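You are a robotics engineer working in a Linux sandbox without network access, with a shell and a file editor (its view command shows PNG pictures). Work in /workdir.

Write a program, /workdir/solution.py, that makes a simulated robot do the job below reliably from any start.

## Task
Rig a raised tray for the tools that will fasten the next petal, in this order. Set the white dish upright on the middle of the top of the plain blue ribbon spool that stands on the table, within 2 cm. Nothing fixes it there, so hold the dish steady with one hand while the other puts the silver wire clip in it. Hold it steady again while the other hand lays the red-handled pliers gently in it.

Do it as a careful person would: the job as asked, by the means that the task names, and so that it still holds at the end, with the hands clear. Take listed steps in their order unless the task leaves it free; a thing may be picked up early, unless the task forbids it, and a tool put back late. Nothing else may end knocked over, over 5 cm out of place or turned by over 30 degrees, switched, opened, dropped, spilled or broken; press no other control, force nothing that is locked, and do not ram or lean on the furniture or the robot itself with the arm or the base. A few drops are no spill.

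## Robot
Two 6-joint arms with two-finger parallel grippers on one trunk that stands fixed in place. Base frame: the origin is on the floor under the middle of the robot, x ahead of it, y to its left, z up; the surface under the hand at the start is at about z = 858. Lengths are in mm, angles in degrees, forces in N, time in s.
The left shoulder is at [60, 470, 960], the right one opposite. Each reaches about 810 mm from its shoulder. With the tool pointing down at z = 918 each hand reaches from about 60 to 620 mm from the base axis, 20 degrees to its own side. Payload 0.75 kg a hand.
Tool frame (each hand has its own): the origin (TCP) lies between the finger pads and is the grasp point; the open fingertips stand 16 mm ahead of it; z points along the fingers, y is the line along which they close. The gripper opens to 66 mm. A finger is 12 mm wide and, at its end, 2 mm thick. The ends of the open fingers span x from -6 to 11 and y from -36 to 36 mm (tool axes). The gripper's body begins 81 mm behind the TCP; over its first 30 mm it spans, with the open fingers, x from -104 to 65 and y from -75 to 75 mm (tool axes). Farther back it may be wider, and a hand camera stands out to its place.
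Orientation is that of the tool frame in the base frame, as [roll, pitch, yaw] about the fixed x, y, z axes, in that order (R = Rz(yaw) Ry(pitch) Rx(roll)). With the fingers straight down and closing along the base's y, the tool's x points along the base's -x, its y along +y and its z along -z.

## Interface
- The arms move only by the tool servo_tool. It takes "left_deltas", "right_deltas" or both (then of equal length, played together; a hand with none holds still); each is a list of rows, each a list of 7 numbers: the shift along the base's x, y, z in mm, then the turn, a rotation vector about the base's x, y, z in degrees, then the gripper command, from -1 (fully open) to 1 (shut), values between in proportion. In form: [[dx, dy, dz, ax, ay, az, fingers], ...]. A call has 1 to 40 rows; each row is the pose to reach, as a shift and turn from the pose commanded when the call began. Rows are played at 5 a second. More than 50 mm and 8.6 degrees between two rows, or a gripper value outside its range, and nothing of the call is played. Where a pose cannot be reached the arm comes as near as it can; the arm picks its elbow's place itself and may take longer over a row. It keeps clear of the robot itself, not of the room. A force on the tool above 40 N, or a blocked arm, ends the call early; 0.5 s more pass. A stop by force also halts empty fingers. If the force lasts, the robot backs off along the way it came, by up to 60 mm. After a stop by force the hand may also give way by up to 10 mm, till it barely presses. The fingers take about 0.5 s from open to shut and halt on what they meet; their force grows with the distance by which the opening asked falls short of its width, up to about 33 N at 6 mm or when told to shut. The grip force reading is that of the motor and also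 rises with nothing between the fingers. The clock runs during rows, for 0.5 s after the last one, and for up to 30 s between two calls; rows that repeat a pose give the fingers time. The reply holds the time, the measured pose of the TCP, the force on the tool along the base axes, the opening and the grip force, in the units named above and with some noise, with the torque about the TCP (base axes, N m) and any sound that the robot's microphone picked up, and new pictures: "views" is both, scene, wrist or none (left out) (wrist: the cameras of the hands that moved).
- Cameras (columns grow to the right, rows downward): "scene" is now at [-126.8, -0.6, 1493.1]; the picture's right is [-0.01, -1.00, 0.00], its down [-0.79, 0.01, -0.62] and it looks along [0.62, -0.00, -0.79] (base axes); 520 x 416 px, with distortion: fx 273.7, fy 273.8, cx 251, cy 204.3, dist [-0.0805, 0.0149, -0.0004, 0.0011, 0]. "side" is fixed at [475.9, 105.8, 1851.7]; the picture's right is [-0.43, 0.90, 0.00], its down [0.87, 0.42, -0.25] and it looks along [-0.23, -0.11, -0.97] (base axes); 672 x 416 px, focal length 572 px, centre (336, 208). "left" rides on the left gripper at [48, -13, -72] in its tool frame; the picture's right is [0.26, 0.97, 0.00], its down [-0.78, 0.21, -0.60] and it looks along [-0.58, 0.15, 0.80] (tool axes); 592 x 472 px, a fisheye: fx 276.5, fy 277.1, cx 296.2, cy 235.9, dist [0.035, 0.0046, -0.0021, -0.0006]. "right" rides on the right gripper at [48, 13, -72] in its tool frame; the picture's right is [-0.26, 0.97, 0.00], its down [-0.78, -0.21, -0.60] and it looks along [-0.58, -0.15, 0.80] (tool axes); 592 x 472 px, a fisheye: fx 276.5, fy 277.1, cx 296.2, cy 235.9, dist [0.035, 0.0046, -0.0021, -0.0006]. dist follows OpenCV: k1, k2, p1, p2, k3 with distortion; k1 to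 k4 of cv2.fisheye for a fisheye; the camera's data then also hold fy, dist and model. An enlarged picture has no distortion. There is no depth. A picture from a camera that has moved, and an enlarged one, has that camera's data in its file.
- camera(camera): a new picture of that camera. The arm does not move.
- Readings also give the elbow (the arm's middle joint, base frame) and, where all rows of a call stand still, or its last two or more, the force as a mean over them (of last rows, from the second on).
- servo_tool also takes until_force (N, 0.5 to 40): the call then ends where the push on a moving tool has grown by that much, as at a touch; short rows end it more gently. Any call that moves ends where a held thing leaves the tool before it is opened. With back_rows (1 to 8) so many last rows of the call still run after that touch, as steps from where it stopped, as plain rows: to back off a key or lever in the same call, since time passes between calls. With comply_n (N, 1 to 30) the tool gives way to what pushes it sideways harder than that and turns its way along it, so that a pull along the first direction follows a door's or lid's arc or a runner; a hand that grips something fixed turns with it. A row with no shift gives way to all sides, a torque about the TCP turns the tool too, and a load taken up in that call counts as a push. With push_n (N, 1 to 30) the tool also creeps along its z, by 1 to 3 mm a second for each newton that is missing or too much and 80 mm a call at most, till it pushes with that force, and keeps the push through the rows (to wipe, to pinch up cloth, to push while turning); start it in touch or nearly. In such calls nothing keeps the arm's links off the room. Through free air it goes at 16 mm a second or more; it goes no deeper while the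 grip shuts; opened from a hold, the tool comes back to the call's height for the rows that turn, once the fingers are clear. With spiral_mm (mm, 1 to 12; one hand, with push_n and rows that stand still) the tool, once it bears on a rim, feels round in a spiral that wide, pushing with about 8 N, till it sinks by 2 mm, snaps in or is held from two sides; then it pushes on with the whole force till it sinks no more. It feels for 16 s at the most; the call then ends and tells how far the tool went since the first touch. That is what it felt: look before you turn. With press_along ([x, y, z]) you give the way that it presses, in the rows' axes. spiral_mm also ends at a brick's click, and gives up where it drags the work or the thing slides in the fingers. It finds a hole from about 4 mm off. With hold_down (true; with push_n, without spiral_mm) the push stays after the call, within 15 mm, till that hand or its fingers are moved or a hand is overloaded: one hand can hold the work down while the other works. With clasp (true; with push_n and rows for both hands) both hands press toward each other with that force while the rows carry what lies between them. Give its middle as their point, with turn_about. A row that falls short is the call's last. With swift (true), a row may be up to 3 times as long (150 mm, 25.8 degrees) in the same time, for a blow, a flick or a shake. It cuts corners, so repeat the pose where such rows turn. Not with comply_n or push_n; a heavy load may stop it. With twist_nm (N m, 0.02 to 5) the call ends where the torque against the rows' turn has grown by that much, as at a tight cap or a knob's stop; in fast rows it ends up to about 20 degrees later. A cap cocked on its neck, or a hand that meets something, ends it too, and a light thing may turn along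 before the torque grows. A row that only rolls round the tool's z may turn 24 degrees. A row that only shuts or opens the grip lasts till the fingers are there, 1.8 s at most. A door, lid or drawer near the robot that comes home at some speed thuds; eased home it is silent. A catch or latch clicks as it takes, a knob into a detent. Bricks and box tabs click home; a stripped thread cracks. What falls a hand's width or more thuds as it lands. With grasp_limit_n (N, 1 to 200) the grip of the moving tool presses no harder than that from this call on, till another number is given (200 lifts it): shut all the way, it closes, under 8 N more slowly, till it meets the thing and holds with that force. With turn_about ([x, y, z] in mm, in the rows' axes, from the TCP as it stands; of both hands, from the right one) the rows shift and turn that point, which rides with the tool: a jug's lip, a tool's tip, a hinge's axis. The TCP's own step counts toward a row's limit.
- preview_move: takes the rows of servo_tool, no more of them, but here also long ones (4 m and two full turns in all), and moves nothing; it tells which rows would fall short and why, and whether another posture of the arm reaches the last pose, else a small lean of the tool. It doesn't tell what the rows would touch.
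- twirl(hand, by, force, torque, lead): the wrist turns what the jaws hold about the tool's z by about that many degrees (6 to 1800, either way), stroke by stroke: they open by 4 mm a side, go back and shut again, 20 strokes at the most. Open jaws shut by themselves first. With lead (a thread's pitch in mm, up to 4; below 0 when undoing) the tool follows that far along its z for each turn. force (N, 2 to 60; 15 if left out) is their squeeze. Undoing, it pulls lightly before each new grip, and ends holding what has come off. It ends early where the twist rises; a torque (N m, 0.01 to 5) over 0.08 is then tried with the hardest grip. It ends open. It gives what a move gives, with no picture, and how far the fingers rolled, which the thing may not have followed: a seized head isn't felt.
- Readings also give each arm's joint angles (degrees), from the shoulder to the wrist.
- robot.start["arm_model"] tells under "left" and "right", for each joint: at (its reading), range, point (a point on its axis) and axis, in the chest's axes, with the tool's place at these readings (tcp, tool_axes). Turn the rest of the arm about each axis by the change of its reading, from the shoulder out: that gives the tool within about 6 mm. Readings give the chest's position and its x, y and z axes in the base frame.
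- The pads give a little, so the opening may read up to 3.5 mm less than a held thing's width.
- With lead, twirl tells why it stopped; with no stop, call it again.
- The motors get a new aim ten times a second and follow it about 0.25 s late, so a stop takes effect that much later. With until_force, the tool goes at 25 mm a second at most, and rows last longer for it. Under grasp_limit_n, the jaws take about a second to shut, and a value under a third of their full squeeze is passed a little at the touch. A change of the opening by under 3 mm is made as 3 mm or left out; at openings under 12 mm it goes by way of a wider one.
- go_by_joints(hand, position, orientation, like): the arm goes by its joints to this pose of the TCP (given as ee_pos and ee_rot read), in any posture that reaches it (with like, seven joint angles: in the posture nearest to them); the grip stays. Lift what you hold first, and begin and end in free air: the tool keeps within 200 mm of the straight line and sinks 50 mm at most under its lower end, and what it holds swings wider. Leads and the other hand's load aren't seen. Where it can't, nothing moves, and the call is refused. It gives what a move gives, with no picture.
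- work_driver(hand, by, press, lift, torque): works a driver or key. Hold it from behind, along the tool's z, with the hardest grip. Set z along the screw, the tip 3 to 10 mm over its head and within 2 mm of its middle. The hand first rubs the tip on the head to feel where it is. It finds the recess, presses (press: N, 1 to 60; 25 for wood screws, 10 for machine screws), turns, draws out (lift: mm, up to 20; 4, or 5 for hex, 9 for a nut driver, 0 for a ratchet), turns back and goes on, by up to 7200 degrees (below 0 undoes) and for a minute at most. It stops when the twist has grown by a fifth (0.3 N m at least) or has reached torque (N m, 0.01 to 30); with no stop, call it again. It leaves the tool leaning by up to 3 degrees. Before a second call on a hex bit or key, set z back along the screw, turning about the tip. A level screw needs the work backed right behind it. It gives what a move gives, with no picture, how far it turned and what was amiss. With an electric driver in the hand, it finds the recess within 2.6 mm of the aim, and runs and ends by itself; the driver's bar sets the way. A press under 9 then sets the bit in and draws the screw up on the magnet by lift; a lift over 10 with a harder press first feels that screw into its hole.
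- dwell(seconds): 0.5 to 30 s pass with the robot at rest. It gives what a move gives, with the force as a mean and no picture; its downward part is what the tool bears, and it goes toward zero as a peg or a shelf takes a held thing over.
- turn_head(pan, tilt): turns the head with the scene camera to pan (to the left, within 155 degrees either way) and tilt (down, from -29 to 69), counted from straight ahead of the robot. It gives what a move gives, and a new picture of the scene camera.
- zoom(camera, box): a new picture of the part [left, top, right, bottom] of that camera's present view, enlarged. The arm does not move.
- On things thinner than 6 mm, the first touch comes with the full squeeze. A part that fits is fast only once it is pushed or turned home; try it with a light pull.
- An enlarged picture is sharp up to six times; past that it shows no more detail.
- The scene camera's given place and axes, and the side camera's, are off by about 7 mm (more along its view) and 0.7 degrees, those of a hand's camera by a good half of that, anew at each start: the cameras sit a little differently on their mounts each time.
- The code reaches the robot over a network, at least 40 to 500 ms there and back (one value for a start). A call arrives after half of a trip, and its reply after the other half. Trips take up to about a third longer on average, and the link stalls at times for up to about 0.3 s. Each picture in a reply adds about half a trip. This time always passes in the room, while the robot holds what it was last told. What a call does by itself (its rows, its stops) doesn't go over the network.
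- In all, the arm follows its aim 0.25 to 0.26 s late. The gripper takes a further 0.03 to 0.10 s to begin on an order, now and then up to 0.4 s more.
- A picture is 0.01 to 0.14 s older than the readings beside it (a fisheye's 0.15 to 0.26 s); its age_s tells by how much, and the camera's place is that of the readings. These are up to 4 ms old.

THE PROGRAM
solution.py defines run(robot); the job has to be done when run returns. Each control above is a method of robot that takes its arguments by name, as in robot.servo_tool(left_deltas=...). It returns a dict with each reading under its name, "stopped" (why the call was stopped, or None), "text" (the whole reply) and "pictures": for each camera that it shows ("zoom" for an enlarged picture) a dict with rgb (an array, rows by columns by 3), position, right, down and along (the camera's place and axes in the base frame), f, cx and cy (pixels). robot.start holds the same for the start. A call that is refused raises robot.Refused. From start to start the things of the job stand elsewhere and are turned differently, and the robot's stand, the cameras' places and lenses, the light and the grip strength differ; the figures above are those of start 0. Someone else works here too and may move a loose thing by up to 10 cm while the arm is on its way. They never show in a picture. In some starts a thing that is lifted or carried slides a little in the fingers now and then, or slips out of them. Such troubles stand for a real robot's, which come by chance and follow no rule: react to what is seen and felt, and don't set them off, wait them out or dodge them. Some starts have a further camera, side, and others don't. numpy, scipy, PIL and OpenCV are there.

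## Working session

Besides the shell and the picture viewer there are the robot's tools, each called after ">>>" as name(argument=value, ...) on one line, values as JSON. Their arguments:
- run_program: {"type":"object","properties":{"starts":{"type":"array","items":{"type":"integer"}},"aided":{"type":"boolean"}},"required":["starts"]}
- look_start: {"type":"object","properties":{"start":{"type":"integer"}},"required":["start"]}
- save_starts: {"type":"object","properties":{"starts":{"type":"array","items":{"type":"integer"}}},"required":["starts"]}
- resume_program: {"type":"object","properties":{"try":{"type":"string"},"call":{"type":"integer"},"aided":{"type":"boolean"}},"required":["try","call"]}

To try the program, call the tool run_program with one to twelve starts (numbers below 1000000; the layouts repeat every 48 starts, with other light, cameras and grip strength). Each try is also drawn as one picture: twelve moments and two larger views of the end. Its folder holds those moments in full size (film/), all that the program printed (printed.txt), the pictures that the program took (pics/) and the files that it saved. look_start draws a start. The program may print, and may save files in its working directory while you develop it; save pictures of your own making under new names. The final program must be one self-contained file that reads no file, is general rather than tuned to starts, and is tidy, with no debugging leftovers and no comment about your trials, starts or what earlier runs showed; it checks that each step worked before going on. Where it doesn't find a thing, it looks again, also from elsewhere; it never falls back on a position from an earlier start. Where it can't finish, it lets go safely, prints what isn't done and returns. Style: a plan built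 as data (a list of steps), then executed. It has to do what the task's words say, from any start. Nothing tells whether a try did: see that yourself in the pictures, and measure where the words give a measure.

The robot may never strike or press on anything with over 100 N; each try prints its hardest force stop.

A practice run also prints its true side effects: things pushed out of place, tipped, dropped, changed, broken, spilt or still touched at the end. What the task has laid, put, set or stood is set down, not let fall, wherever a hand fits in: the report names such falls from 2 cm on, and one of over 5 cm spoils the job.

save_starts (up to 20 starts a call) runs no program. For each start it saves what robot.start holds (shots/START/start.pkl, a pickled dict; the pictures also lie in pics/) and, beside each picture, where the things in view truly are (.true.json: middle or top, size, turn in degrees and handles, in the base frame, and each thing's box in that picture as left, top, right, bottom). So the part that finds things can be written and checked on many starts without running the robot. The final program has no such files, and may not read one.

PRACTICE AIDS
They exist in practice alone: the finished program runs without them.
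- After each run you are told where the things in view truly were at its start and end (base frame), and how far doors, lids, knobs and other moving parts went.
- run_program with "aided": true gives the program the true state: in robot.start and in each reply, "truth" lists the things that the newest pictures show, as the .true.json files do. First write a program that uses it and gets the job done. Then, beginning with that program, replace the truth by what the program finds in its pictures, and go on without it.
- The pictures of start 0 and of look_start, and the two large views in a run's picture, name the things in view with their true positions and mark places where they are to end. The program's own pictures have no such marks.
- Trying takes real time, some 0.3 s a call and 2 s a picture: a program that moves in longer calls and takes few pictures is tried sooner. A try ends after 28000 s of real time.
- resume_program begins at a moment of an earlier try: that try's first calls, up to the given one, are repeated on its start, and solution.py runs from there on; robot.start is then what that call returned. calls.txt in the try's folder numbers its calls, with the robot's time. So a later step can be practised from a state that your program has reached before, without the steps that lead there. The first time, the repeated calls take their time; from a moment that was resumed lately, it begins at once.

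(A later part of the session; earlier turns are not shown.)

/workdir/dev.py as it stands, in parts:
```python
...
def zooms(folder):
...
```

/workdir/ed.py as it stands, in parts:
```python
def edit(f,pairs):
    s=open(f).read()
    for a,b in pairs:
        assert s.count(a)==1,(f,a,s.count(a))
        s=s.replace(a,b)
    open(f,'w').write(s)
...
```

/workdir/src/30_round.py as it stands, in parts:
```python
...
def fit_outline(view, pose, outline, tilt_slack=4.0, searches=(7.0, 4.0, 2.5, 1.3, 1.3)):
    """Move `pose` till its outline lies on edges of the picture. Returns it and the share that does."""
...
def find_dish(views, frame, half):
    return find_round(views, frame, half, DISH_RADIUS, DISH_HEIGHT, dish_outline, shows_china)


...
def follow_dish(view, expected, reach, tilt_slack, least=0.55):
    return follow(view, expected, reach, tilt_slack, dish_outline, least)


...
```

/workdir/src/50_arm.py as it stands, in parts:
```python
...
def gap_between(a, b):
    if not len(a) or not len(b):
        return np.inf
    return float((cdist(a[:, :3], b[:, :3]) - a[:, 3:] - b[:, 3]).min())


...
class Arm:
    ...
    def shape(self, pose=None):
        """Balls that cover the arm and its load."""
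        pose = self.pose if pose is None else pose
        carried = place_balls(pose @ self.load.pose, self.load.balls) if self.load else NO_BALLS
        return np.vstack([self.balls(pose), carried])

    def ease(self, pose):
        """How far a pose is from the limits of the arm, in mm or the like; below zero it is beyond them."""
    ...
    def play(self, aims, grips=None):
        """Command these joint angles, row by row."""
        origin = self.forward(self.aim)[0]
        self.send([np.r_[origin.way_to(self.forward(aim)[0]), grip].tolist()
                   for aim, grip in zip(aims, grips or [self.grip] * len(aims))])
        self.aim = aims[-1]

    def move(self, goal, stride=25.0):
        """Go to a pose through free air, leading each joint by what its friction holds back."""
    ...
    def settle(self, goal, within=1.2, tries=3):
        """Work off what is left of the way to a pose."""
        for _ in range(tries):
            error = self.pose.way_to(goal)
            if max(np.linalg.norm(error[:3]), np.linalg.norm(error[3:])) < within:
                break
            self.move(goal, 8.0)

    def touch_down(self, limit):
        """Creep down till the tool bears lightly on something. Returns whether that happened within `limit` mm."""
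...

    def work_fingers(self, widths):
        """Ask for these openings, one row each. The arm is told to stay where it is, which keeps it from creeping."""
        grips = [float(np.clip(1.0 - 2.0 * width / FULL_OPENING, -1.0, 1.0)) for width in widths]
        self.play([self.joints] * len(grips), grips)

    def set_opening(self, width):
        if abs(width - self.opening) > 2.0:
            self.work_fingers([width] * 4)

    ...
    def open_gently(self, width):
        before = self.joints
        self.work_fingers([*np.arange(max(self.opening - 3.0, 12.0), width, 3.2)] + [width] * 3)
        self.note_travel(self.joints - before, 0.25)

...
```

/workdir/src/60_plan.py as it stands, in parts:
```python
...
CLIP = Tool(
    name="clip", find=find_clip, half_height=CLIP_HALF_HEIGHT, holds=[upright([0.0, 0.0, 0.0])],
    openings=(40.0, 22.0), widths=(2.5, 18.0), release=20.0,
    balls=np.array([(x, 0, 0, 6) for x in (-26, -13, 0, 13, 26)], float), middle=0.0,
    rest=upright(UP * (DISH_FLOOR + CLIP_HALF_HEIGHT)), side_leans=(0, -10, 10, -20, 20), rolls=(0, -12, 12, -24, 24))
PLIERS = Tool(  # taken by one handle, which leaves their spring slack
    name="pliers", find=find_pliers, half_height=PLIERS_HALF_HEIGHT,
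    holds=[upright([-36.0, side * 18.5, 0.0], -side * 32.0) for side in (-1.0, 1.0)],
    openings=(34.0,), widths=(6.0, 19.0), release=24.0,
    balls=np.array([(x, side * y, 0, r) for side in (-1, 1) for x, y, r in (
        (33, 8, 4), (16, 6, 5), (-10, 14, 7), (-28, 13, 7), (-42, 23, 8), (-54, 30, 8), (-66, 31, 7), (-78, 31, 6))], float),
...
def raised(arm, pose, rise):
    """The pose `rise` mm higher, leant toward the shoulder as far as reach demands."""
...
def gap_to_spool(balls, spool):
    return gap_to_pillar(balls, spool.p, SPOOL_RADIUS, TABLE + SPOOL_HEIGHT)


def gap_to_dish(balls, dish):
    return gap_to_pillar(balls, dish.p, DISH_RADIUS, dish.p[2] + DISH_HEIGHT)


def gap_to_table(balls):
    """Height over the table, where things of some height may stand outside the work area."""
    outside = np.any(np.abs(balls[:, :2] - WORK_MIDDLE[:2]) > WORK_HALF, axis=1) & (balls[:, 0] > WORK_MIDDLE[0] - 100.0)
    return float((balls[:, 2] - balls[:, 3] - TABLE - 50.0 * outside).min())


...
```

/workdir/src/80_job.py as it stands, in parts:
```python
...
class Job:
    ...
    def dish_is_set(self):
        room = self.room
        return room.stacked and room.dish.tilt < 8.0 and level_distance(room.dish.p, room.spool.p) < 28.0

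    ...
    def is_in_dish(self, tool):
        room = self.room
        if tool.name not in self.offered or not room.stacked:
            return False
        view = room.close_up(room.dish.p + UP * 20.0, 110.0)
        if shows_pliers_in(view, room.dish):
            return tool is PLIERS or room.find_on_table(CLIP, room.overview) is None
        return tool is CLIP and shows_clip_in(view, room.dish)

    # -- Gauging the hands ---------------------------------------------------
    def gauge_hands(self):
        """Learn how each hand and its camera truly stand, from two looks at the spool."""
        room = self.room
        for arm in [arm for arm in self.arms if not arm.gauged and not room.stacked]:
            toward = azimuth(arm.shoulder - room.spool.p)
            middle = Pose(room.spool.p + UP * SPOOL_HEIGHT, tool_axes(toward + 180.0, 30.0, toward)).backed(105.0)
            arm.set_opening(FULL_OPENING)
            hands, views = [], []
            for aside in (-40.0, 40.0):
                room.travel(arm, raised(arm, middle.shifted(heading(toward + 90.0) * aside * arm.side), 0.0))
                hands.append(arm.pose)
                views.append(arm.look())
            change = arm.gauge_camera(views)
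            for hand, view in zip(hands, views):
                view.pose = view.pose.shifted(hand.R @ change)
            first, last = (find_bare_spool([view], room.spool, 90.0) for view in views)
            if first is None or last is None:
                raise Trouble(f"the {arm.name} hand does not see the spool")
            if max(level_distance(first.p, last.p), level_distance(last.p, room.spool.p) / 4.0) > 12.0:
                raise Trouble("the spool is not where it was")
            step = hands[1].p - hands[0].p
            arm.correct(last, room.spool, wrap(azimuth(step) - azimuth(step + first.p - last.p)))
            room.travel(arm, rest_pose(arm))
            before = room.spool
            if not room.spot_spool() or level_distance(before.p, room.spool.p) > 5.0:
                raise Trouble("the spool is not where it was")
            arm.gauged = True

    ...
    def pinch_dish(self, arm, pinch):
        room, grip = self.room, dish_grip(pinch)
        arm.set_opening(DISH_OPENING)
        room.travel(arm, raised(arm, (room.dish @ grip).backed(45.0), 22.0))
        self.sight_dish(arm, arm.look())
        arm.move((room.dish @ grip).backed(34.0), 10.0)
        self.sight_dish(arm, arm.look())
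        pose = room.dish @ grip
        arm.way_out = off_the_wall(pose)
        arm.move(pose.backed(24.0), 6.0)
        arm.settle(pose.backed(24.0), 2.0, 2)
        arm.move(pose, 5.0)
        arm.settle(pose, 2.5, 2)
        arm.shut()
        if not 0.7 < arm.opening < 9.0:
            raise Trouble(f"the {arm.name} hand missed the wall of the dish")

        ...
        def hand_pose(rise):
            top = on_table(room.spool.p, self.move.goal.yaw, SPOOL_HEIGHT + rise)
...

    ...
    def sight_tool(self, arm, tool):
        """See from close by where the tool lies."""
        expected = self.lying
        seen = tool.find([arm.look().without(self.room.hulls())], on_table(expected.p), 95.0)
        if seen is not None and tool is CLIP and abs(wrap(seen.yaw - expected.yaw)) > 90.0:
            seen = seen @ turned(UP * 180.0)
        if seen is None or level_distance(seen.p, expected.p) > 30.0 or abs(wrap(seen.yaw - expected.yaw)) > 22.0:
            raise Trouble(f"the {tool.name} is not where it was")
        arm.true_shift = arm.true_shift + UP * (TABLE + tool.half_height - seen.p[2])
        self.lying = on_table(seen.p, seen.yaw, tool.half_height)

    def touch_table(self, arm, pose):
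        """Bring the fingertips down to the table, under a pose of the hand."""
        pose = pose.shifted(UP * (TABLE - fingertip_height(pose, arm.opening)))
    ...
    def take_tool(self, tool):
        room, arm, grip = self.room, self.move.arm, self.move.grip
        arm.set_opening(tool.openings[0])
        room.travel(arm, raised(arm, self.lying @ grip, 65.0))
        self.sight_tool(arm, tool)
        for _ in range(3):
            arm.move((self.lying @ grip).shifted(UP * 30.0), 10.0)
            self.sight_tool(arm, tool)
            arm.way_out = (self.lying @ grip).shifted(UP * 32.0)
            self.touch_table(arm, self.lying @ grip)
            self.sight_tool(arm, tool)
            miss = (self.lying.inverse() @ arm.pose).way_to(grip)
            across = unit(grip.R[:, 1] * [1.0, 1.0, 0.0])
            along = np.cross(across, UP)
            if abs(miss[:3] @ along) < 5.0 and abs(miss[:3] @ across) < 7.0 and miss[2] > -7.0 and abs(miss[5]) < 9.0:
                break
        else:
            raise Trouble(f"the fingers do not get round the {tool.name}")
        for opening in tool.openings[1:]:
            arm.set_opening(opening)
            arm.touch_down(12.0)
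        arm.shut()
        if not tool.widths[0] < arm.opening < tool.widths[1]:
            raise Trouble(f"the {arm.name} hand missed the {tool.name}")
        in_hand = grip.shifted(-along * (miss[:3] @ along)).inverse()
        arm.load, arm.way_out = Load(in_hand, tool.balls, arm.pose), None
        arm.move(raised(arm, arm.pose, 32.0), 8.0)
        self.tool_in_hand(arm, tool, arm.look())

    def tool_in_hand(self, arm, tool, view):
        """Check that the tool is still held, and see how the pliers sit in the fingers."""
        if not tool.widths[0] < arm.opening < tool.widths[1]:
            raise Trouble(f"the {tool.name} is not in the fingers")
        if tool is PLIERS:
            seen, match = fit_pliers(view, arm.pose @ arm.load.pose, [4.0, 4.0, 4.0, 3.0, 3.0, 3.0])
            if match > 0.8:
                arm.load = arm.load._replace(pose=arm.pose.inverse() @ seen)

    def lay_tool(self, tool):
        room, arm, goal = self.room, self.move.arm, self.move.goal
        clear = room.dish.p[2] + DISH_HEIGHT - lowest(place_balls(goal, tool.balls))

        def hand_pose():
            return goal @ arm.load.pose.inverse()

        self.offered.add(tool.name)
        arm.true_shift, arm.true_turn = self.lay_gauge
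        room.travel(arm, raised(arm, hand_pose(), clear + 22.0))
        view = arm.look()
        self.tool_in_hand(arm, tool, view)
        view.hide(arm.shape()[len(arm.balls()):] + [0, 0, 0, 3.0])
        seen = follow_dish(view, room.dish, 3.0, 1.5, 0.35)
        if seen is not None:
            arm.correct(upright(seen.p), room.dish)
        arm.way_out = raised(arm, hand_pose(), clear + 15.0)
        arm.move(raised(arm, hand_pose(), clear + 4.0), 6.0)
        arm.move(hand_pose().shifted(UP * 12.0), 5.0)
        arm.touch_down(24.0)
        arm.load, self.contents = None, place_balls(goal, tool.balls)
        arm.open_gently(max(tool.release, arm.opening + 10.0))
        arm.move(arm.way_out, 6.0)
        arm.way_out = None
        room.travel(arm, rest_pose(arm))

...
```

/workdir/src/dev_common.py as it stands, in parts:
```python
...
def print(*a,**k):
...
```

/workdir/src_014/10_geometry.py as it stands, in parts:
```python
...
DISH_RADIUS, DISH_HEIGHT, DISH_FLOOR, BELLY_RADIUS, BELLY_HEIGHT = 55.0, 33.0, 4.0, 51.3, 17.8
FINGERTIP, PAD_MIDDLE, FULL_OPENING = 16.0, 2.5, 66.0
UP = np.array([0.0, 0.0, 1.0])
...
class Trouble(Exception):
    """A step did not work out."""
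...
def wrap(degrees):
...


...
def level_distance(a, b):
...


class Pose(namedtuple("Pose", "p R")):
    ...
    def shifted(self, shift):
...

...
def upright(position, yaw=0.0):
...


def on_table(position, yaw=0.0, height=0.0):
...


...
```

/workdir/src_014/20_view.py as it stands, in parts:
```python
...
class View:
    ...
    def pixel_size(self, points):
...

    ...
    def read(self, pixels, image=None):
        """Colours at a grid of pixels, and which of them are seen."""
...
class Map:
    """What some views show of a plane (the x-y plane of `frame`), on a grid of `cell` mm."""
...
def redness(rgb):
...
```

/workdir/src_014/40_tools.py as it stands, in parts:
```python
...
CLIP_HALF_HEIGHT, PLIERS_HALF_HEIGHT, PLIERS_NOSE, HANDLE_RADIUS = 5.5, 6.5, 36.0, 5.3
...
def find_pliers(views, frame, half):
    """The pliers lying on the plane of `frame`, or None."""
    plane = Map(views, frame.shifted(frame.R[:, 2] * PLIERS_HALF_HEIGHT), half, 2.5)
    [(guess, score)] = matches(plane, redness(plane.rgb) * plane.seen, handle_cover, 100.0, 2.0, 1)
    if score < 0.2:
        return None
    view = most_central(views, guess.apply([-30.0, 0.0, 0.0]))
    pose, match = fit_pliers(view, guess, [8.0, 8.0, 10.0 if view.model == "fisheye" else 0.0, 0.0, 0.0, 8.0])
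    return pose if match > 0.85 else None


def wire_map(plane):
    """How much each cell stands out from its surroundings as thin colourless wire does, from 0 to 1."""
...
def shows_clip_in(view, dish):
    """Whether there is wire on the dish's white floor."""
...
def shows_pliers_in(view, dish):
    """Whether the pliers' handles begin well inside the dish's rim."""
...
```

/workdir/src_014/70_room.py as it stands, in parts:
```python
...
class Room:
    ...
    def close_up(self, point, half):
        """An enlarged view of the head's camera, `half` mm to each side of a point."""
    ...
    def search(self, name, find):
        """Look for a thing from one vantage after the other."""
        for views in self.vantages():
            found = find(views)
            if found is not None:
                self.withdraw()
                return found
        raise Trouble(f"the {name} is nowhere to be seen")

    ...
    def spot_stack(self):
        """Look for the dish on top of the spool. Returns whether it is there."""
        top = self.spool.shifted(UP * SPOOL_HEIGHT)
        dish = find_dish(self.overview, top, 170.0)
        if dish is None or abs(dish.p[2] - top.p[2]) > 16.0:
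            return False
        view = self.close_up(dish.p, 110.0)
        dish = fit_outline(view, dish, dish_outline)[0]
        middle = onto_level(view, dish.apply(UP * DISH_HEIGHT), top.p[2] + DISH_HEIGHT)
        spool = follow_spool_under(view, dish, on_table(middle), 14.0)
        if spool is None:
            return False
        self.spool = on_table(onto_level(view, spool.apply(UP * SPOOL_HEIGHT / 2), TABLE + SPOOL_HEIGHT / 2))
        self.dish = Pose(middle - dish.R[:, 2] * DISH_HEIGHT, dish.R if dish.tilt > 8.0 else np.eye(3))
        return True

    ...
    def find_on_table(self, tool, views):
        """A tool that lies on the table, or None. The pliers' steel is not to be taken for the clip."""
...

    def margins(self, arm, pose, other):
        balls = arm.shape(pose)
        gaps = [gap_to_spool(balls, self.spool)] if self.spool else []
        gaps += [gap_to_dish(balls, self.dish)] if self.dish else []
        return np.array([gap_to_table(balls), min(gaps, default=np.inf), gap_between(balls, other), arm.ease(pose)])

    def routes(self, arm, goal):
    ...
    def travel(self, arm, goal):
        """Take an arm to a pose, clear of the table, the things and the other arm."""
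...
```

View /workdir/v/a.png

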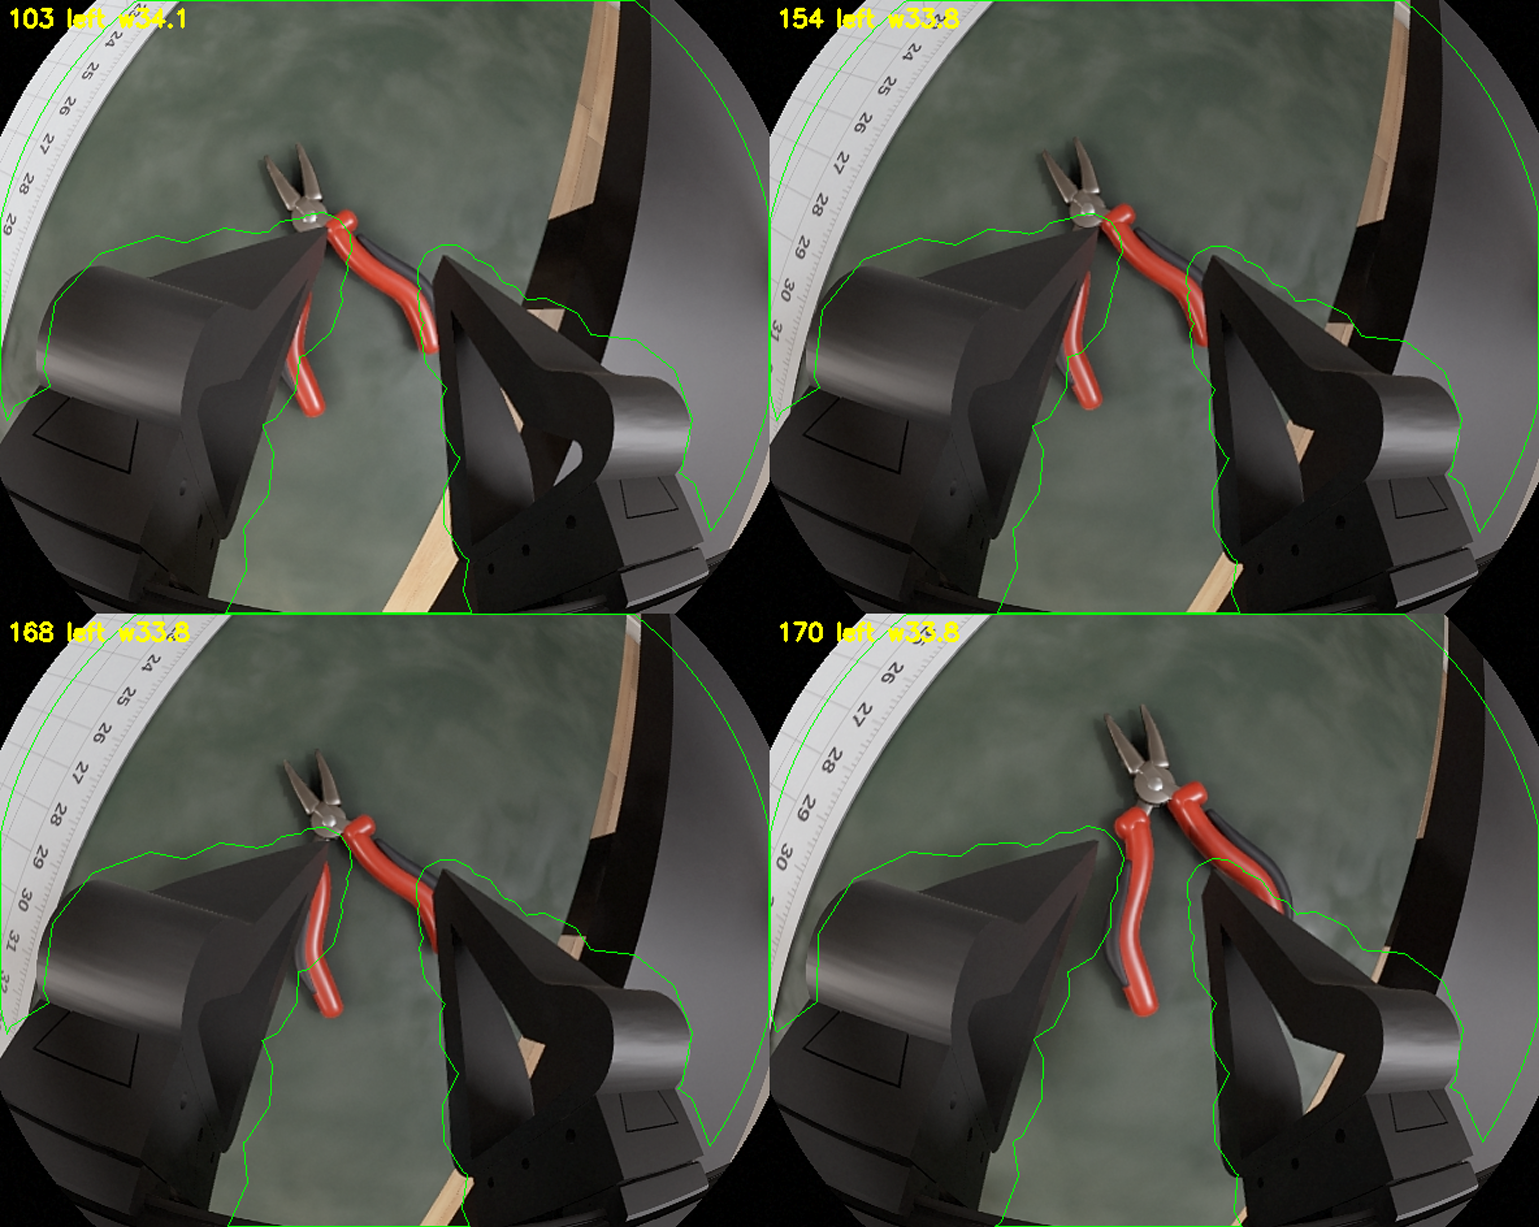

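```bash
cd /workdir && python3 - <<'E'
from ed import *
edit('src/40_tools.py',[('if score < 0.2:','if score < 0.15:')])
edit('src/50_arm.py',[
('''    def work_fingers(self, widths):
        """Ask for these openings, one row each. The arm is told to stay where it is, which keeps it from creeping."""''',
'''    def relax(self):
        """Tell the joints to stay where they are, so that the arm neither pushes nor creeps on."""
        self.play([self.joints])

    def work_fingers(self, widths):
        """Ask for these openings, one row each, while the arm stands still."""'''),
('self.play([self.joints] * len(grips), grips)','self.play([self.aim] * len(grips), grips)'),
('''        before = self.joints
        self.work_fingers''','''        self.relax()
        before = self.joints
        self.work_fingers'''),
])
edit('src/70_room.py',[
('''        dish = find_dish(self.overview, top, 170.0)
        if dish is None or abs(dish.p[2] - top.p[2]) > 16.0:
            return False
        view = self.close_up(dish.p, 110.0)
        dish = fit_outline(view, dish, dish_outline)[0]
''','''        view = self.close_up(top.p, 115.0)
        dish = follow_dish(view, top, 10.0, 2.0, 0.65)
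        if dish is None:
            dish = find_dish(self.overview, top, 170.0)
            if dish is None:
                return False
            view = self.close_up(dish.p, 115.0)
            dish = fit_outline(view, dish, dish_outline)[0]
        if abs(dish.p[2] - top.p[2]) > 16.0:
            return False
'''),
])
edit('src/80_job.py',[
('''        if shows_pliers_in(view, room.dish):
            return tool is PLIERS or room.find_on_table(CLIP, room.overview) is None
        return tool is CLIP and shows_clip_in(view, room.dish)
''','''        return shows_pliers_in(view, room.dish) or tool is CLIP and shows_clip_in(view, room.dish)
'''),
('''        room = self.room
        if tool.name not in self.offered''','''        """The pliers may hide the clip, but they are only laid once that has been seen in the dish."""
        room = self.room
        if tool.name not in self.offered'''),
('''        arm.settle(pose, 2.5, 2)
''','''        arm.settle(pose, 2.5, 2)
        arm.relax()
'''),
('''        if seen is None or level_distance(seen.p, expected.p) > 30.0 or abs(wrap(seen.yaw - expected.yaw)) > 22.0:
            raise Trouble(f"the {tool.name} is not where it was")
''','''        if seen is None or level_distance(seen.p, expected.p) > 45.0 or abs(wrap(seen.yaw - expected.yaw)) > 22.0:
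            raise Trouble(f"the {arm.name} hand does not see the {tool.name} at the expected place")
'''),
('''        self.lying = on_table(seen.p, seen.yaw, tool.half_height)
''','''        self.lying = on_table(seen.p, seen.yaw, tool.half_height)
        if self.room.gap_to_things(arm.balls(self.lying @ self.move.grip, tool.openings[0])) < -4.0:
            raise Trouble(f"there is no room to take the {tool.name} this way")
'''),
('''        arm.set_opening(tool.openings[0])
        room.travel(arm, raised(arm, self.lying @ grip, 65.0))
        self.sight_tool(arm, tool)
''','''        arm.set_opening(FULL_OPENING)
        room.travel(arm, raised(arm, self.lying @ grip, 65.0))
        self.sight_tool(arm, tool)
        arm.set_opening(tool.openings[0])
'''),
('''            raise Trouble(f"the {tool.name} is not in the fingers")''','''            raise Trouble(f"the {arm.name} hand has lost the {tool.name}")'''),
('''        arm.move(hand_pose().shifted(UP * 12.0), 5.0)
        arm.touch_down(24.0)''','''        arm.move(hand_pose().shifted(UP * 17.0), 5.0)
        arm.touch_down(30.0)'''),
])
edit('src/70_room.py',[
('''    def margins(self, arm, pose, other):
        balls = arm.shape(pose)
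        gaps = [gap_to_spool(balls, self.spool)] if self.spool else []
        gaps += [gap_to_dish(balls, self.dish)] if self.dish else []
        return np.array([gap_to_table(balls), min(gaps, default=np.inf), gap_between(balls, other), arm.ease(pose)])
''','''    def gap_to_things(self, balls):
        return min(gap_to_spool(balls, self.spool) if self.spool else np.inf,
                   gap_to_dish(balls, self.dish) if self.dish else np.inf)

    def margins(self, arm, pose, other):
        balls = arm.shape(pose)
        return np.array([gap_to_table(balls), self.gap_to_things(balls), gap_between(balls, other), arm.ease(pose)])
'''),
('''raise Trouble(f"the {name} is nowhere to be seen")''','''raise Trouble(f"there is no sign of the {name}")'''),
])
E
./build.sh; cat > t13.py <<'E'
from dev import *
import re
for f in sys.argv[1:]:
    txt=open(f+'/dev.txt').read(); m=re.search(r'spool <\[ *(\S+) +(\S+) ',txt); Z=zooms(f)
    frame=np.array([float(m[1]),float(m[2]),892])-Z[0][2]['spool'][0]; frame[2]=0; o=[]
    for n,v,T in Z:
        w=v.pixel_size(np.array(T['spool'][0]))*v.free.shape[1]
        if w>270: continue
        d=follow_dish(v,on_table(np.array(T['spool'][0])+frame,0,68),10.,2.)
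        if d is None: continue
        d=upright(d.p)
        plane = Map([v], d.shifted(UP * (DISH_FLOOR + CLIP_HALF_HEIGHT)), 60.0, 0.7)
        inside = np.linalg.norm(plane.points - plane.frame.p, axis=-1) < 30.0
        a=float(np.sum(wire_map(plane) * inside)) * plane.cell ** 2
        plane = Map([v], d.shifted(UP * DISH_HEIGHT), 60.0, 1.0)
        inside = np.linalg.norm(plane.points - plane.frame.p, axis=-1) < 44.0
        b=float(np.sum(redness(plane.rgb) * inside)) * plane.cell ** 2
        s='%d%d:%.0f/%.0f'%(T['clip'][0][2]>900,T['pliers'][0][2]>900,a,b)
        if not o or o[-1][:2]!=s[:2]: o.append(s)
    print(f[5:],*o)
E
python3 t13.py runs/015* runs/014*
```

```text
1782 solution.py
015_start15 00:0/0 10:344/0 11:640/1000
015_start16 00:1/0 10:392/0 11:228/1142
015_start23 00:0/0 10:367/0 11:138/1135
015_start29 00:2/0 10:533/0 11:210/1247
014_start0 00:0/0 10:431/0 11:190/1153
014_start22 00:0/0 10:463/0 11:569/977
```

>>> run_program(starts=[34,40,43,4,46,21], aided=true)

```text
start 34: the program ran to its end; ended at 578 s after 225 calls; force stops 0; side effects: none; picture: runs/016_start34/film.png
truly, at the start (base frame, mm): sprinkle dish middle [398.0, -262.0, 875.0], turned 173.0 degrees; spare plain ribbon spool middle [486.0, -15.0, 892.0], turned 78.0 degrees; wire clip middle [397.0, -22.0, 863.0], turned -115.0 degrees; needle nose pliers middle [412.0, 179.0, 864.0], turned 85.0 degrees; pliers handle middle [451.0, 166.0, 864.0], turned to -0.0 degrees (shut 0.0, open 17.0); wire clip jaw middle [389.0, -22.0, 863.0], turned to -0.0 degrees (shut 0.0, open 30.0); left mouse button middle [697.0, 305.0, 884.0], slid to -0.0 (shut 0.0, open 1.0); right mouse button middle [694.0, 333.0, 884.0], slid to -0.0 (shut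 0.0, open 1.0)
truly, at the end (base frame, mm): sprinkle dish middle [482.0, -12.0, 943.0], turned -180.0 degrees; spare plain ribbon spool middle [486.0, -15.0, 892.0], turned 78.0 degrees; wire clip middle [477.0, -14.0, 938.0], turned -53.0 degrees; needle nose pliers middle [471.0, 6.0, 959.0], turned -36.0 degrees
truly, parts that move: pliers handle turns from 0 (shut) to 17 (open) degrees: -0 at the start, -0 to -0 on the way, -0 at the end; wire clip jaw turns from 0 (shut) to 30 (open) degrees: -0 at the start, -0 to -0 on the way, -0 at the end; left mouse button slides from 0 (shut) to 1 (open) mm: -0 at the start, -0 to -0 on the way, -0 at the end; right mouse button slides from 0 (shut) to 1 (open) mm: -0 at the start, -0 to -0 on the way, -0 at the end; scroll wheel turns from 0 (shut) to 360 (open) degrees: 0 at the start, 0 to 0 on the way, 0 at the end
Trouble: the right hand does not see the clip at the expected place.
Trouble: the right hand does not see the clip at the expected place.
Trouble: the right hand does not see the clip at the expected place.
Done: the dish stands on the spool with the clip and the pliers in it.

start 40: the program ran to its end; ended at 555 s after 194 calls; force stops 0; side effects: none; picture: runs/016_start40/film.png
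truly, at the start (base frame, mm): sprinkle dish middle [388.0, -332.0, 875.0], turned 54.0 degrees; spare plain ribbon spool middle [475.0, -88.0, 892.0], turned -55.0 degrees; wire clip middle [340.0, 126.0, 863.0], turned 164.0 degrees; needle nose pliers middle [412.0, 219.0, 864.0], turned 69.0 degrees; wire clip jaw middle [339.0, 135.0, 863.0], turned to -0.0 degrees (shut 0.0, open 30.0); pliers handle middle [446.0, 196.0, 864.0], turned to -0.0 degrees (shut 0.0, open 17.0); left mouse button middle [697.0, 305.0, 884.0], slid to -0.0 (shut 0.0, open 1.0); right mouse button middle [694.0, 333.0, 884.0], slid to -0.0 (shut 0.0, open 1.0)
truly, at the end (base frame, mm): sprinkle dish middle [473.0, -82.0, 943.0], turned 59.0 degrees; spare plain ribbon spool middle [475.0, -88.0, 892.0], turned -55.0 degrees; wire clip middle [467.0, -78.0, 938.0], turned 120.0 degrees; needle nose pliers middle [497.0, -70.0, 959.0], turned -115.0 degrees
truly, parts that move: wire clip jaw turns from 0 (shut) to 30 (open) degrees: -0 at the start, -0 to 4.7 on the way, -0 at the end; pliers handle turns from 0 (shut) to 17 (open) degrees: -0 at the start, -0 to -0 on the way, -0 at the end; left mouse button slides from 0 (shut) to 1 (open) mm: -0 at the start, -0 to -0 on the way, -0 at the end; right mouse button slides from 0 (shut) to 1 (open) mm: -0 at the start, -0 to -0 on the way, -0 at the end; scroll wheel turns from 0 (shut) to 360 (open) degrees: 0 at the start, 0 to 0 on the way, 0 at the end
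Done: the dish stands on the spool with the clip and the pliers in it.

start 43: the program ran to its end; ended at 919 s after 335 calls; force stops 0; side effects: none; picture: runs/016_start43/film.png
truly, at the start (base frame, mm): sprinkle dish middle [374.0, -284.0, 875.0], turned 147.0 degrees; spare plain ribbon spool middle [390.0, -98.0, 892.0], turned -87.0 degrees; wire clip middle [382.0, 5.0, 863.0], turned -173.0 degrees; needle nose pliers middle [366.0, 165.0, 864.0], turned -91.0 degrees; wire clip jaw middle [377.0, 12.0, 863.0], turned to -0.0 degrees (shut 0.0, open 30.0); pliers handle middle [326.0, 174.0, 864.0], turned to -0.0 degrees (shut 0.0, open 17.0)
truly, at the end (base frame, mm): sprinkle dish middle [390.0, -104.0, 943.0], turned 159.0 degrees; spare plain ribbon spool middle [390.0, -98.0, 892.0], turned -88.0 degrees; wire clip middle [393.0, -100.0, 938.0], turned -74.0 degrees; needle nose pliers middle [331.0, -43.0, 912.0], turned -58.0 degrees; wire clip jaw middle [386.0, -105.0, 938.0], turned to -0.0 degrees (shut 0.0, open 30.0); blue tub lid middle [600.0, 575.0, 916.0], turned -82.0 degrees; snowflake sprinkles tub middle [600.0, 575.0, 888.0], turned -82.0 degrees; pliers handle middle [303.0, -69.0, 897.0], turned to -0.0 degrees (shut 0.0, open 17.0); red jar lid middle [565.0, 695.0, 915.0], turned -90.0 degrees; right mouse button middle [644.0, 333.0, 884.0], slid to -0.0 (shut 0.0, open 1.0); left mouse button middle [647.0, 305.0, 884.0], slid to -0.0 (shut 0.0, open 1.0)
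truly, parts that move: wire clip jaw turns from 0 (shut) to 30 (open) degrees: -0 at the start, -0 to 3.4 on the way, -0 at the end; pliers handle turns from 0 (shut) to 17 (open) degrees: -0 at the start, -0 to -0 on the way, -0 at the end; right mouse button slides from 0 (shut) to 1 (open) mm: -0 at the start, -0 to -0 on the way, -0 at the end; left mouse button slides from 0 (shut) to 1 (open) mm: -0 at the start, -0 to -0 on the way, -0 at the end; scroll wheel turns from 0 (shut) to 360 (open) degrees: 0 at the start, 0 to 0 on the way, 0 at the end
Trouble: the right hand does not see the pliers at the expected place.
Trouble: the left hand does not see the pliers at the expected place.
Trouble: the right hand does not see the pliers at the expected place.
Trouble: the right hand does not see the pliers at the expected place.
Trouble: the right hand does not see the pliers at the expected place.
Trouble: the right hand does not see the pliers at the expected place.
Trouble: the right hand does not see the pliers at the expected place.
Trouble: the right hand does not see the pliers at the expected place.
Trouble: the right hand does not see the pliers at the expected place.
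Trouble: the right hand does not see the pliers at the expected place.
Trouble: the right hand does not see the pliers at the expected place.
Not done: the pliers lie in the dish.

start 4: the program ran to its end; ended at 362 s after 154 calls; force stops 0; side effects: none; picture: runs/016_start4/film.png
truly, at the start (base frame, mm): sprinkle dish middle [299.0, -146.0, 875.0], turned -112.0 degrees; spare plain ribbon spool middle [428.0, 28.0, 892.0], turned -90.0 degrees; wire clip middle [339.0, 55.0, 863.0], turned 59.0 degrees; needle nose pliers middle [373.0, 231.0, 864.0], turned -172.0 degrees; wire clip jaw middle [348.0, 54.0, 863.0], turned to -0.0 degrees (shut 0.0, open 30.0); pliers handle middle [376.0, 272.0, 864.0], turned to -0.0 degrees (shut 0.0, open 17.0)
truly, at the end (base frame, mm): sprinkle dish middle [431.0, 24.0, 943.0], turned -122.0 degrees; spare plain ribbon spool middle [428.0, 28.0, 892.0], turned -90.0 degrees; wire clip middle [429.0, 18.0, 938.0], turned 92.0 degrees; needle nose pliers middle [431.0, 44.0, 959.0], turned -60.0 degrees; blue tub lid middle [600.0, 625.0, 916.0], turned -82.0 degrees; right mouse button middle [644.0, 383.0, 884.0], slid to -0.0 (shut 0.0, open 1.0); scroll wheel middle [641.0, 368.0, 881.0], turned to 0.0 degrees (shut 0.0, open 360.0); snowflake sprinkles tub middle [600.0, 625.0, 888.0], turned -82.0 degrees; pliers handle middle [392.0, 31.0, 964.0], turned to -0.0 degrees (shut 0.0, open 17.0); left mouse button middle [647.0, 355.0, 884.0], slid to -0.0 (shut 0.0, open 1.0)
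truly, parts that move: wire clip jaw turns from 0 (shut) to 30 (open) degrees: -0 at the start, -0 to -0 on the way, -0 at the end; pliers handle turns from 0 (shut) to 17 (open) degrees: -0 at the start, -0 to -0 on the way, -0 at the end; right mouse button slides from 0 (shut) to 1 (open) mm: -0 at the start, -0 to -0 on the way, -0 at the end; left mouse button slides from 0 (shut) to 1 (open) mm: -0 at the start, -0 to -0 on the way, -0 at the end; scroll wheel turns from 0 (shut) to 360 (open) degrees: 0 at the start, 0 to 0 on the way, 0 at the end
Done: the dish stands on the spool with the clip and the pliers in it.

start 46: the program ran to its end; ended at 380 s after 153 calls; force stops 0; side effects: none; picture: runs/016_start46/film.png
truly, at the start (base frame, mm): sprinkle dish middle [330.0, -163.0, 875.0], turned -11.0 degrees; spare plain ribbon spool middle [489.0, 20.0, 893.0], turned -11.0 degrees; wire clip middle [380.0, 98.0, 863.0], turned -56.0 degrees; needle nose pliers middle [443.0, 244.0, 864.0], turned -146.0 degrees; pliers handle middle [428.0, 282.0, 864.0], turned to -0.0 degrees (shut 0.0, open 17.0); wire clip jaw middle [375.0, 90.0, 863.0], turned to -0.0 degrees (shut 0.0, open 30.0); left mouse button middle [697.0, 355.0, 884.0], slid to -0.0 (shut 0.0, open 1.0); right mouse button middle [694.0, 383.0, 884.0], slid to -0.0 (shut 0.0, open 1.0)
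truly, at the end (base frame, mm): sprinkle dish middle [485.0, 6.0, 943.0], turned -39.0 degrees; spare plain ribbon spool middle [489.0, 19.0, 893.0], turned -11.0 degrees; wire clip middle [487.0, 8.0, 939.0], turned -98.0 degrees; needle nose pliers middle [475.0, 27.0, 959.0], turned -44.0 degrees
truly, parts that move: pliers handle turns from 0 (shut) to 17 (open) degrees: -0 at the start, -0 to 1.2 on the way, -0 at the end; wire clip jaw turns from 0 (shut) to 30 (open) degrees: -0 at the start, -0 to 1.6 on the way, -0 at the end; left mouse button slides from 0 (shut) to 1 (open) mm: -0 at the start, -0 to -0 on the way, -0 at the end; right mouse button slides from 0 (shut) to 1 (open) mm: -0 at the start, -0 to -0 on the way, -0 at the end; scroll wheel turns from 0 (shut) to 360 (open) degrees: 0 at the start, 0 to 0 on the way, 0 at the end
Done: the dish stands on the spool with the clip and the pliers in it.

start 21: the program ran to its end; ended at 876 s after 341 calls; force stops 8, the hardest at 40 N; side effects: none; picture: runs/016_start21/film.png
truly, at the start (base frame, mm): sprinkle dish middle [379.0, -201.0, 875.0], turned 0.0 degrees; spare plain ribbon spool middle [470.0, 52.0, 892.0], turned -39.0 degrees; wire clip middle [336.0, 123.0, 863.0], turned -46.0 degrees; needle nose pliers middle [390.0, 209.0, 864.0], turned -5.0 degrees; pliers handle middle [378.0, 170.0, 864.0], turned to -0.0 degrees (shut 0.0, open 17.0); wire clip jaw middle [333.0, 115.0, 863.0], turned to -0.0 degrees (shut 0.0, open 30.0); left mouse button middle [697.0, 355.0, 884.0], slid to -0.0 (shut 0.0, open 1.0); scroll wheel middle [691.0, 368.0, 881.0], turned to 0.0 degrees (shut 0.0, open 360.0); right mouse button middle [694.0, 383.0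, 884.0], slid to -0.0 (shut 0.0, open 1.0); computer mouse middle [724.0, 372.0, 878.0], turned -84.0 degrees
truly, at the end (base frame, mm): sprinkle dish middle [471.0, 50.0, 943.0], turned -19.0 degrees; spare plain ribbon spool middle [470.0, 52.0, 892.0], turned -39.0 degrees; wire clip middle [473.0, 46.0, 938.0], turned -137.0 degrees; needle nose pliers middle [492.0, 60.0, 959.0], turned -119.0 degrees; pliers handle middle [461.0, 87.0, 963.0], turned to -0.0 degrees (shut 0.0, open 17.0); wire clip jaw middle [465.0, 50.0, 938.0], turned to -0.0 degrees (shut 0.0, open 30.0)
truly, parts that move: pliers handle turns from 0 (shut) to 17 (open) degrees: -0 at the start, -0 to 0.6 on the way, -0 at the end; wire clip jaw turns from 0 (shut) to 30 (open) degrees: -0 at the start, -0 to 4.9 on the way, -0 at the end; left mouse button slides from 0 (shut) to 1 (open) mm: -0 at the start, -0 to -0 on the way, -0 at the end; scroll wheel turns from 0 (shut) to 360 (open) degrees: 0 at the start, 0 to 0 on the way, 0 at the end; right mouse button slides from 0 (shut) to 1 (open) mm: -0 at the start, -0 to -0 on the way, -0 at the end
Trouble: the left arm was stopped (stopped in row 7 (left hand): the force on the tool passed its limit at 40 N (the readings are from after the stop); the commanded pose is now the measured one).
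While letting go: the left arm was stopped (stopped in row 5 (left hand): the force on the tool passed its limit at 40 N (the readings are from after the stop); the commanded pose is now the measured one).
Trouble: the left arm was stopped (stopped in row 5 (left hand): the force on the tool passed its limit at 40 N (the readings are from after the stop); the commanded pose is now the measured one).
Trouble: the left arm was stopped (stopped in row 4 (left hand): the force on the tool passed its limit at 40 N (the readings are from after the stop); the commanded pose is now the measured one).
While letting go: the left arm was stopped (stopped in row 7 (left hand): the force on the tool passed its limit at 40 N (the readings are from after the stop); the commanded pose is now the measured one).
Trouble: the left arm was stopped (stopped in row 4 (left hand): the force on the tool passed its limit at 40 N (the readings are from after the stop); the commanded pose is now the measured one).
While letting go: the left arm was stopped (stopped in row 4 (left hand): the force on the tool passed its limit at 40 N (the readings are from after the stop); the commanded pose is now the measured one).
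Trouble: there is no sign of the pliers.
While letting go: the left arm was stopped (stopped in row 7 (left hand): the force on the tool passed its limit at 40 N (the readings are from after the stop); the commanded pose is now the measured one).
Trouble: the left arm was stopped (stopped in row 25 (left hand): the held thing left the tool; the commanded pose is now the measured one).
Trouble: the left hand does not see the pliers at the expected place.
Done: the dish stands on the spool with the clip and the pliers in it.
```

```bash
cd /workdir && python3 rep.py 016 | cut -c1-330 | grep -v "^ *$" | grep -v "PRINT" | head -60; cut -c1-170 runs/016_start43/dev.txt | grep -v outline | grep -v "TRUE \(dish\|clip\)" | awk '$1>=112 && $1<=175' | head -90
```

```text
016_start21 873 s [6: off 269.9 true 269] take_dish w4.0 [49: off 3.5 true 4] take_tool clip w9.1 w2.7 [100: off 1.6 true 2] take_tool pliers w15.6 w2.7 
   136 STOPPED stopped in row 7 (left hand): the force on the tool passed its limit at 40 N (the readings are from af
   put_down left 
   137 STOPPED stopped in row 5 (left hand): the force on the tool passed its limit at 40 N (the readings are from af
   141 STOPPED stopped in row 5 (left hand): the force on the tool passed its limit at 40 N (the readings are from af
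   put_down left [161: off 2.2 true 3] take_tool pliers w15.6 w3.2 
   202 STOPPED stopped in row 4 (left hand): the force on the tool passed its limit at 40 N (the readings are from af
   203 STOPPED stopped in row 7 (left hand): the force on the tool passed its limit at 40 N (the readings are from af
   208 STOPPED stopped in row 4 (left hand): the force on the tool passed its limit at 40 N (the readings are from af
   put_down left 
   210 STOPPED stopped in row 4 (left hand): the force on the tool passed its limit at 40 N (the readings are from af
   [217: off 1.6 true 2] 
   put_down left 
   254 STOPPED stopped in row 7 (left hand): the force on the tool passed its limit at 40 N (the readings are from af
   255 STOPPED stopped in row 25 (left hand): the held thing left the tool; the commanded pose is now the measured on
   255 SOUND ['heard: thud']
   [262: off 1.3 true 2] take_tool pliers 
   [289: off 1.3 true 2] take_tool pliers w15.8 w2.5 [339: off 2.1 true 2] 
016_start34 575 s [6: off 262.7 true 262] take_dish w2.7 [49: off 1.7 true 1] take_tool clip 
   [72: off 1.7 true 1] take_tool clip 
   [95: off 1.8 true 1] take_tool clip 
   [118: off 1.7 true 1] take_tool clip w10.3 w3.0 [170: off 2.2 true 1] take_tool pliers w12.9 w3.0 [223: off 6.2 true 5] 
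016_start4 360 s [6: off 218.1 true 217] take_dish w4.0 [50: off 4.8 true 6] take_tool clip w9.7 w2.2 [102: off 5.7 true 6] take_tool pliers w12.2 w2.5 [152: off 4.6 true 5] 
016_start40 552 s [6: off 259.5 true 259] take_dish w4.0 follow_dish:None@37 [49: off 1.6 true 1] take_tool clip w9.2 put_down left [82: off 1.6 true 1] take_tool clip w9.2 w8.2 [139: off 4.0 true 4] take_tool pliers w15.5 w2.2 [192: off 6.6 true 6] 
016_start43 916 s [6: off 186.2 true 187] take_dish w3.6 [48: off 4.5 true 4] take_tool clip w9.6 w3.6 [96: off 4.5 true 3] take_tool pliers w11.6 w2.9 [150: off 7.2 true 6] take_tool pliers 
   [167: off 6.2 true 5] take_tool pliers 
   [181: off 6.2 true 5] take_tool pliers 
   [198: off 6.1 true 5] take_tool pliers 
   [214: off 6.4 true 6] take_tool pliers 
   [231: off 6.4 true 6] take_tool pliers 
   [248: off 6.4 true 6] take_tool pliers 
   [265: off 6.4 true 6] take_tool pliers 
   [282: off 6.4 true 6] take_tool pliers 
   [299: off 6.4 true 6] take_tool pliers 
   [316: off 6.4 true 6] take_tool pliers 
   [333: off 6.4 true 6] 
016_start46 377 s [6: off 244.5 true 242] take_dish w3.4 follow_dish:None@37 [50: off 4.3 true 4] take_tool clip w9.4 w3.5 [101: off 4.1 true 4] take_tool pliers w11.8 w7.5 [151: off 13.8 true 14] 
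112   289     feel left lim 28.0 drift [-0.4  0.1] 0.0/7 9.9/6 14.7/11 14.8/8
112   289     -> True
113   289     look left <[361.3 183.8 872.4] y-112 t152.2> w 33.4
113   289       match (<[348.3 136.5 864.5] y-78 t0.0>, 0.57)
113   289     fit_pliers = (<[348.  139.5 866.8] y-80 t0.0>, 0.93) 
113   289     sight <[348.  139.5 864.5] y-80 t0.0> shift [-12.8   1.3  -9.4] miss [-0.6  1.7  2.3 -0.1 -0.2 -0.2]
114   294       TRUE pliers (365.0, 165.0, 864.0) -91.0 0
114   294     shut left 11.6 moved [ 0.3 -0.5 -0.2] force [5.2, 0.2, 8.3]
115   296       TRUE pliers (368.0, 165.0, 893.0) -91.0 0
115   296     move left by 32/0 to [361.6 183.3 901.9] err [ 1.6 -0.3 -3. ] 0.3 ease 87 w 11.6
116   296     look left <[363.2 183.  898.9] y-112 t152.2> w 11.6
116   296     fit_pliers = (<[349.5 140.2 895.3] y-80 t7.3>, 0.94) 
116   296 > hold_dish
116   296 > pinch_dish right (300.00, False, 0.00)
117   302       TRUE pliers (368.0, 164.0, 896.0) -91.0 0
117   302     move right by 324/37 to [ 413.7 -150.9 1019.4] err [0.3 0.7 0.4] 1.0 ease 74 w 30.7
118   302     look right <[ 414.  -150.1 1019.8] y-150 t156.2> w 30.7
118   302     follow_dish = <[372.4 -92.9 924.5] y0 t0.5> 
118   302     correct right seen-true [-3.8 -1.9 -1.5] tilt 0.5 now [-8.2  8.  -5. ] [-4.  -1.   3.2]
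119   306       TRUE pliers (369.0, 163.0, 897.0) -91.0 0
119   306     move right by 35/1 to [ 411.4 -147.   987.3] err [ 0.7 -0.2 -0.7] 0.2 ease 85 w 30.7
120   306     look right <[ 412.1 -147.2  986.6] y-150 t156.1> w 30.7
120   306     follow_dish = <[377.6 -90.5 925.8] y0 t0.3> 
120   306     correct right seen-true [ 1.3  0.5 -0.2] tilt 0.3 now [-9.3  7.8 -4.6] [-4.2 -0.9  3.2]
121   308       TRUE pliers (369.0, 163.0, 897.0) -91.0 1
121   308     move right by 10/0 to [ 409.4 -143.5  978.2] err [-1.1 -0.9  2.3] 0.2 ease 89 w 30.7
122   309       TRUE pliers (369.0, 163.0, 898.0) -91.0 1
122   309     move right by 3/0 to [ 409.4 -143.5  978.2] err [ 0.6  1.1 -1.2] 0.1 ease 89 w 30.7
123   312     move right by 23/0 to [ 404.5 -135.   956.3] err [-0.1  0.2 -0.3] 0.2 ease 97 w 30.7
125   316       TRUE pliers (369.0, 163.0, 899.0) -91.0 1
125   316     shut right 2.9 moved [-0.3  0.7  0.1] force [4.9, 0.9, 2.6]
125   316 > lay_tool pliers
126   325       TRUE pliers (355.0, 95.0, 919.0) -166.0 37
127   334       TRUE pliers (367.0, 16.0, 944.0) 90.0 43
128   336       TRUE pliers (367.0, 15.0, 943.0) 89.0 43
128   336     move left by 171/178 to [350.4  17.5 963.1] err [ 1.1 -1.3  1.9] 3.4 ease 84 w 11.3
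129   339       TRUE pliers (368.0, 11.0, 1030.0) 88.0 42
129   339     move left by 88/3 to [ 350.4   17.5 1052.9] err [ 1.9 -3.7 -1.5] 0.4 ease 47 w 11.1
130   347       TRUE pliers (364.0, -80.0, 1003.0) -9.0 13
131   350       TRUE pliers (364.0, -85.0, 1002.0) -12.0 12
131   350     move left by 92/98 to [ 343.1  -70.1 1014.2] err [-1.5  1.6  1.8] 3.0 ease 10 w 11.1
132   351       TRUE pliers (366.0, -86.0, 984.0) -12.0 10
132   351     move left by 9/3 to [ 343.1  -70.1 1007.2] err [  0.5   0.2 -10.6] 0.8 ease 12 w 11.1
133   351     look left <[343.6 -69.9 996.7] y-27 t157.6> w 11.1
133   351     fit_pliers = (<[378.8 -94.4 984.8] y-3 t19.1>, 0.95) 
133   351     follow_dish = <[374.5 -92.3 926.8] y-0 t1.7> 
133   351     correct left seen-true [-1.8 -1.3  0.8] tilt 0.0 now [-11.1   2.6  -0.6] [ 0.3 -3.1 -1.4]
134   355       TRUE pliers (366.0, -87.0, 978.0) -11.0 14
134   355     move left by 7/4 to [345.9 -69.3 988.7] err [-0.3 -0.1  1.4] 0.4 ease 22 w 11.1
135   360       TRUE spool (390.0, -98.0, 892.0) -88.0 1
135   360       TRUE pliers (350.0, -53.0, 966.0) -10.0 13
135   360     move left by 6/10 to [345.9 -69.3 983.9] err [-16.7  31.9  -3.6] 1.6 ease -11 w 11.1
136   363       TRUE spool (389.0, -98.0, 892.0) -88.0 1
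136   363     feel left lim 30.0 drift [-0.2  0.4] 0.0/6 0.4/7
136   363     -> True
137   364       TRUE pliers (349.0, -53.0, 966.0) -10.0 13
138   366       TRUE spool (390.0, -98.0, 892.0) -88.0 0
138   366       TRUE pliers (340.0, -49.0, 941.0) -70.0 65
139   370       TRUE pliers (329.0, -41.0, 914.0) -60.0 64
139   370     move left by 44/9 to [345.9 -69.3 999.7] err [ 1.1 -3.   8.1] 1.3 ease 18 w 24.2
140   379       TRUE spool (389.0, -98.0, 892.0) -88.0 0
141   384     move left by 514/155 to [ 270.  430. 1088.] err [-1.6  1.4 -2.6] 2.2 ease 47 w 24.2
141   384 > release_dish
144   392     move right by 48/1 to [ 409.6 -143.8 1003.1] err [ 1.6  0.5 -3. ] 0.3 ease 81 w 30.6
144   392 > survey
145   398     move right by 331/38 to [ 270. -430. 1088.] err [-2.6  0.6  0.8] 1.4 ease 50 w 30.6
150   400     follow_dish = <[372.4 -93.6 926.8] y0 t0.5> 
150   400     follow_spool_under = <[381.  -91.9 856.4] y-0 t0.5> 
150   400   spool <[380.  -91.7 858. ] y0 t0.0> dish <[373.1 -93.8 926. ] y0 t0.0> off 7.2 head [-4.1  0.7  5.2]
151   400     shows_pliers_in = False 
151   400     shows_clip_in = True 
152   400     shows_pliers_in = False 
152   400 > choose_way pliers
152   400       match (<[367.5 -47.5 864.5] y-12 t0.0>, 0.47)
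152   400     fit_pliers = (<[369.8 -55.1 864.5] y-18 t0.0>, 0.92) 
152   400     direct = Move(-3.2 right z=[0.57, -0.35, -0.74] f0 goal=<[369.4 -92.1 948.5] y156 t17.5> [96.0, 0.0, 18.0]) 
152   400 > gauge_at_dish
154   414     move right by 336/128 to [ 375.4 -117.5 1031.7] err [4.  0.8 0.2] 1.6 ease 97 w 65.7
155   414     look right <[ 379.5 -116.6 1031.9] y-51 t151.6> w 65.7
155   414     follow_dish = <[375.4 -93.4 927.1] y0 t0.6> 
155   414     correct right seen-true [2.3 0.4 1.1] tilt 0.6 now [-11.4   6.4  -6. ] [-3.6 -0.7  3.2]
155   414 > take_tool pliers
156   417     move right by 15/0 to [ 377.4 -118.  1045.2] err [-1.5 -0.8 -0.8] 0.5 ease 88 w 65.7
158   430     move right by 106/177 to [ 336.6  -21.  1048.9] err [-0.9  2.2  2.3] 3.3 ease 8 w 65.7
159   433     move right by 110/13 to [336.6 -21.  941.2] err [-0.7 -1.5  0.8] 0.3 ease 6 w 65.7
160   433     look right <[335.8 -22.4 942. ] y130 t138.2> w 65.7
160   433       match (<[ 302.3 -150.1  864.5] y-96 t0.0>, 0.33)
160   433     fit_pliers = (<[320.9 -89.  903.7] y-83 t0.0>, 0.95) 
160   433 PRINT Trouble: the right hand does not see the pliers at the expected place.
160   433 > let_go_safely
```

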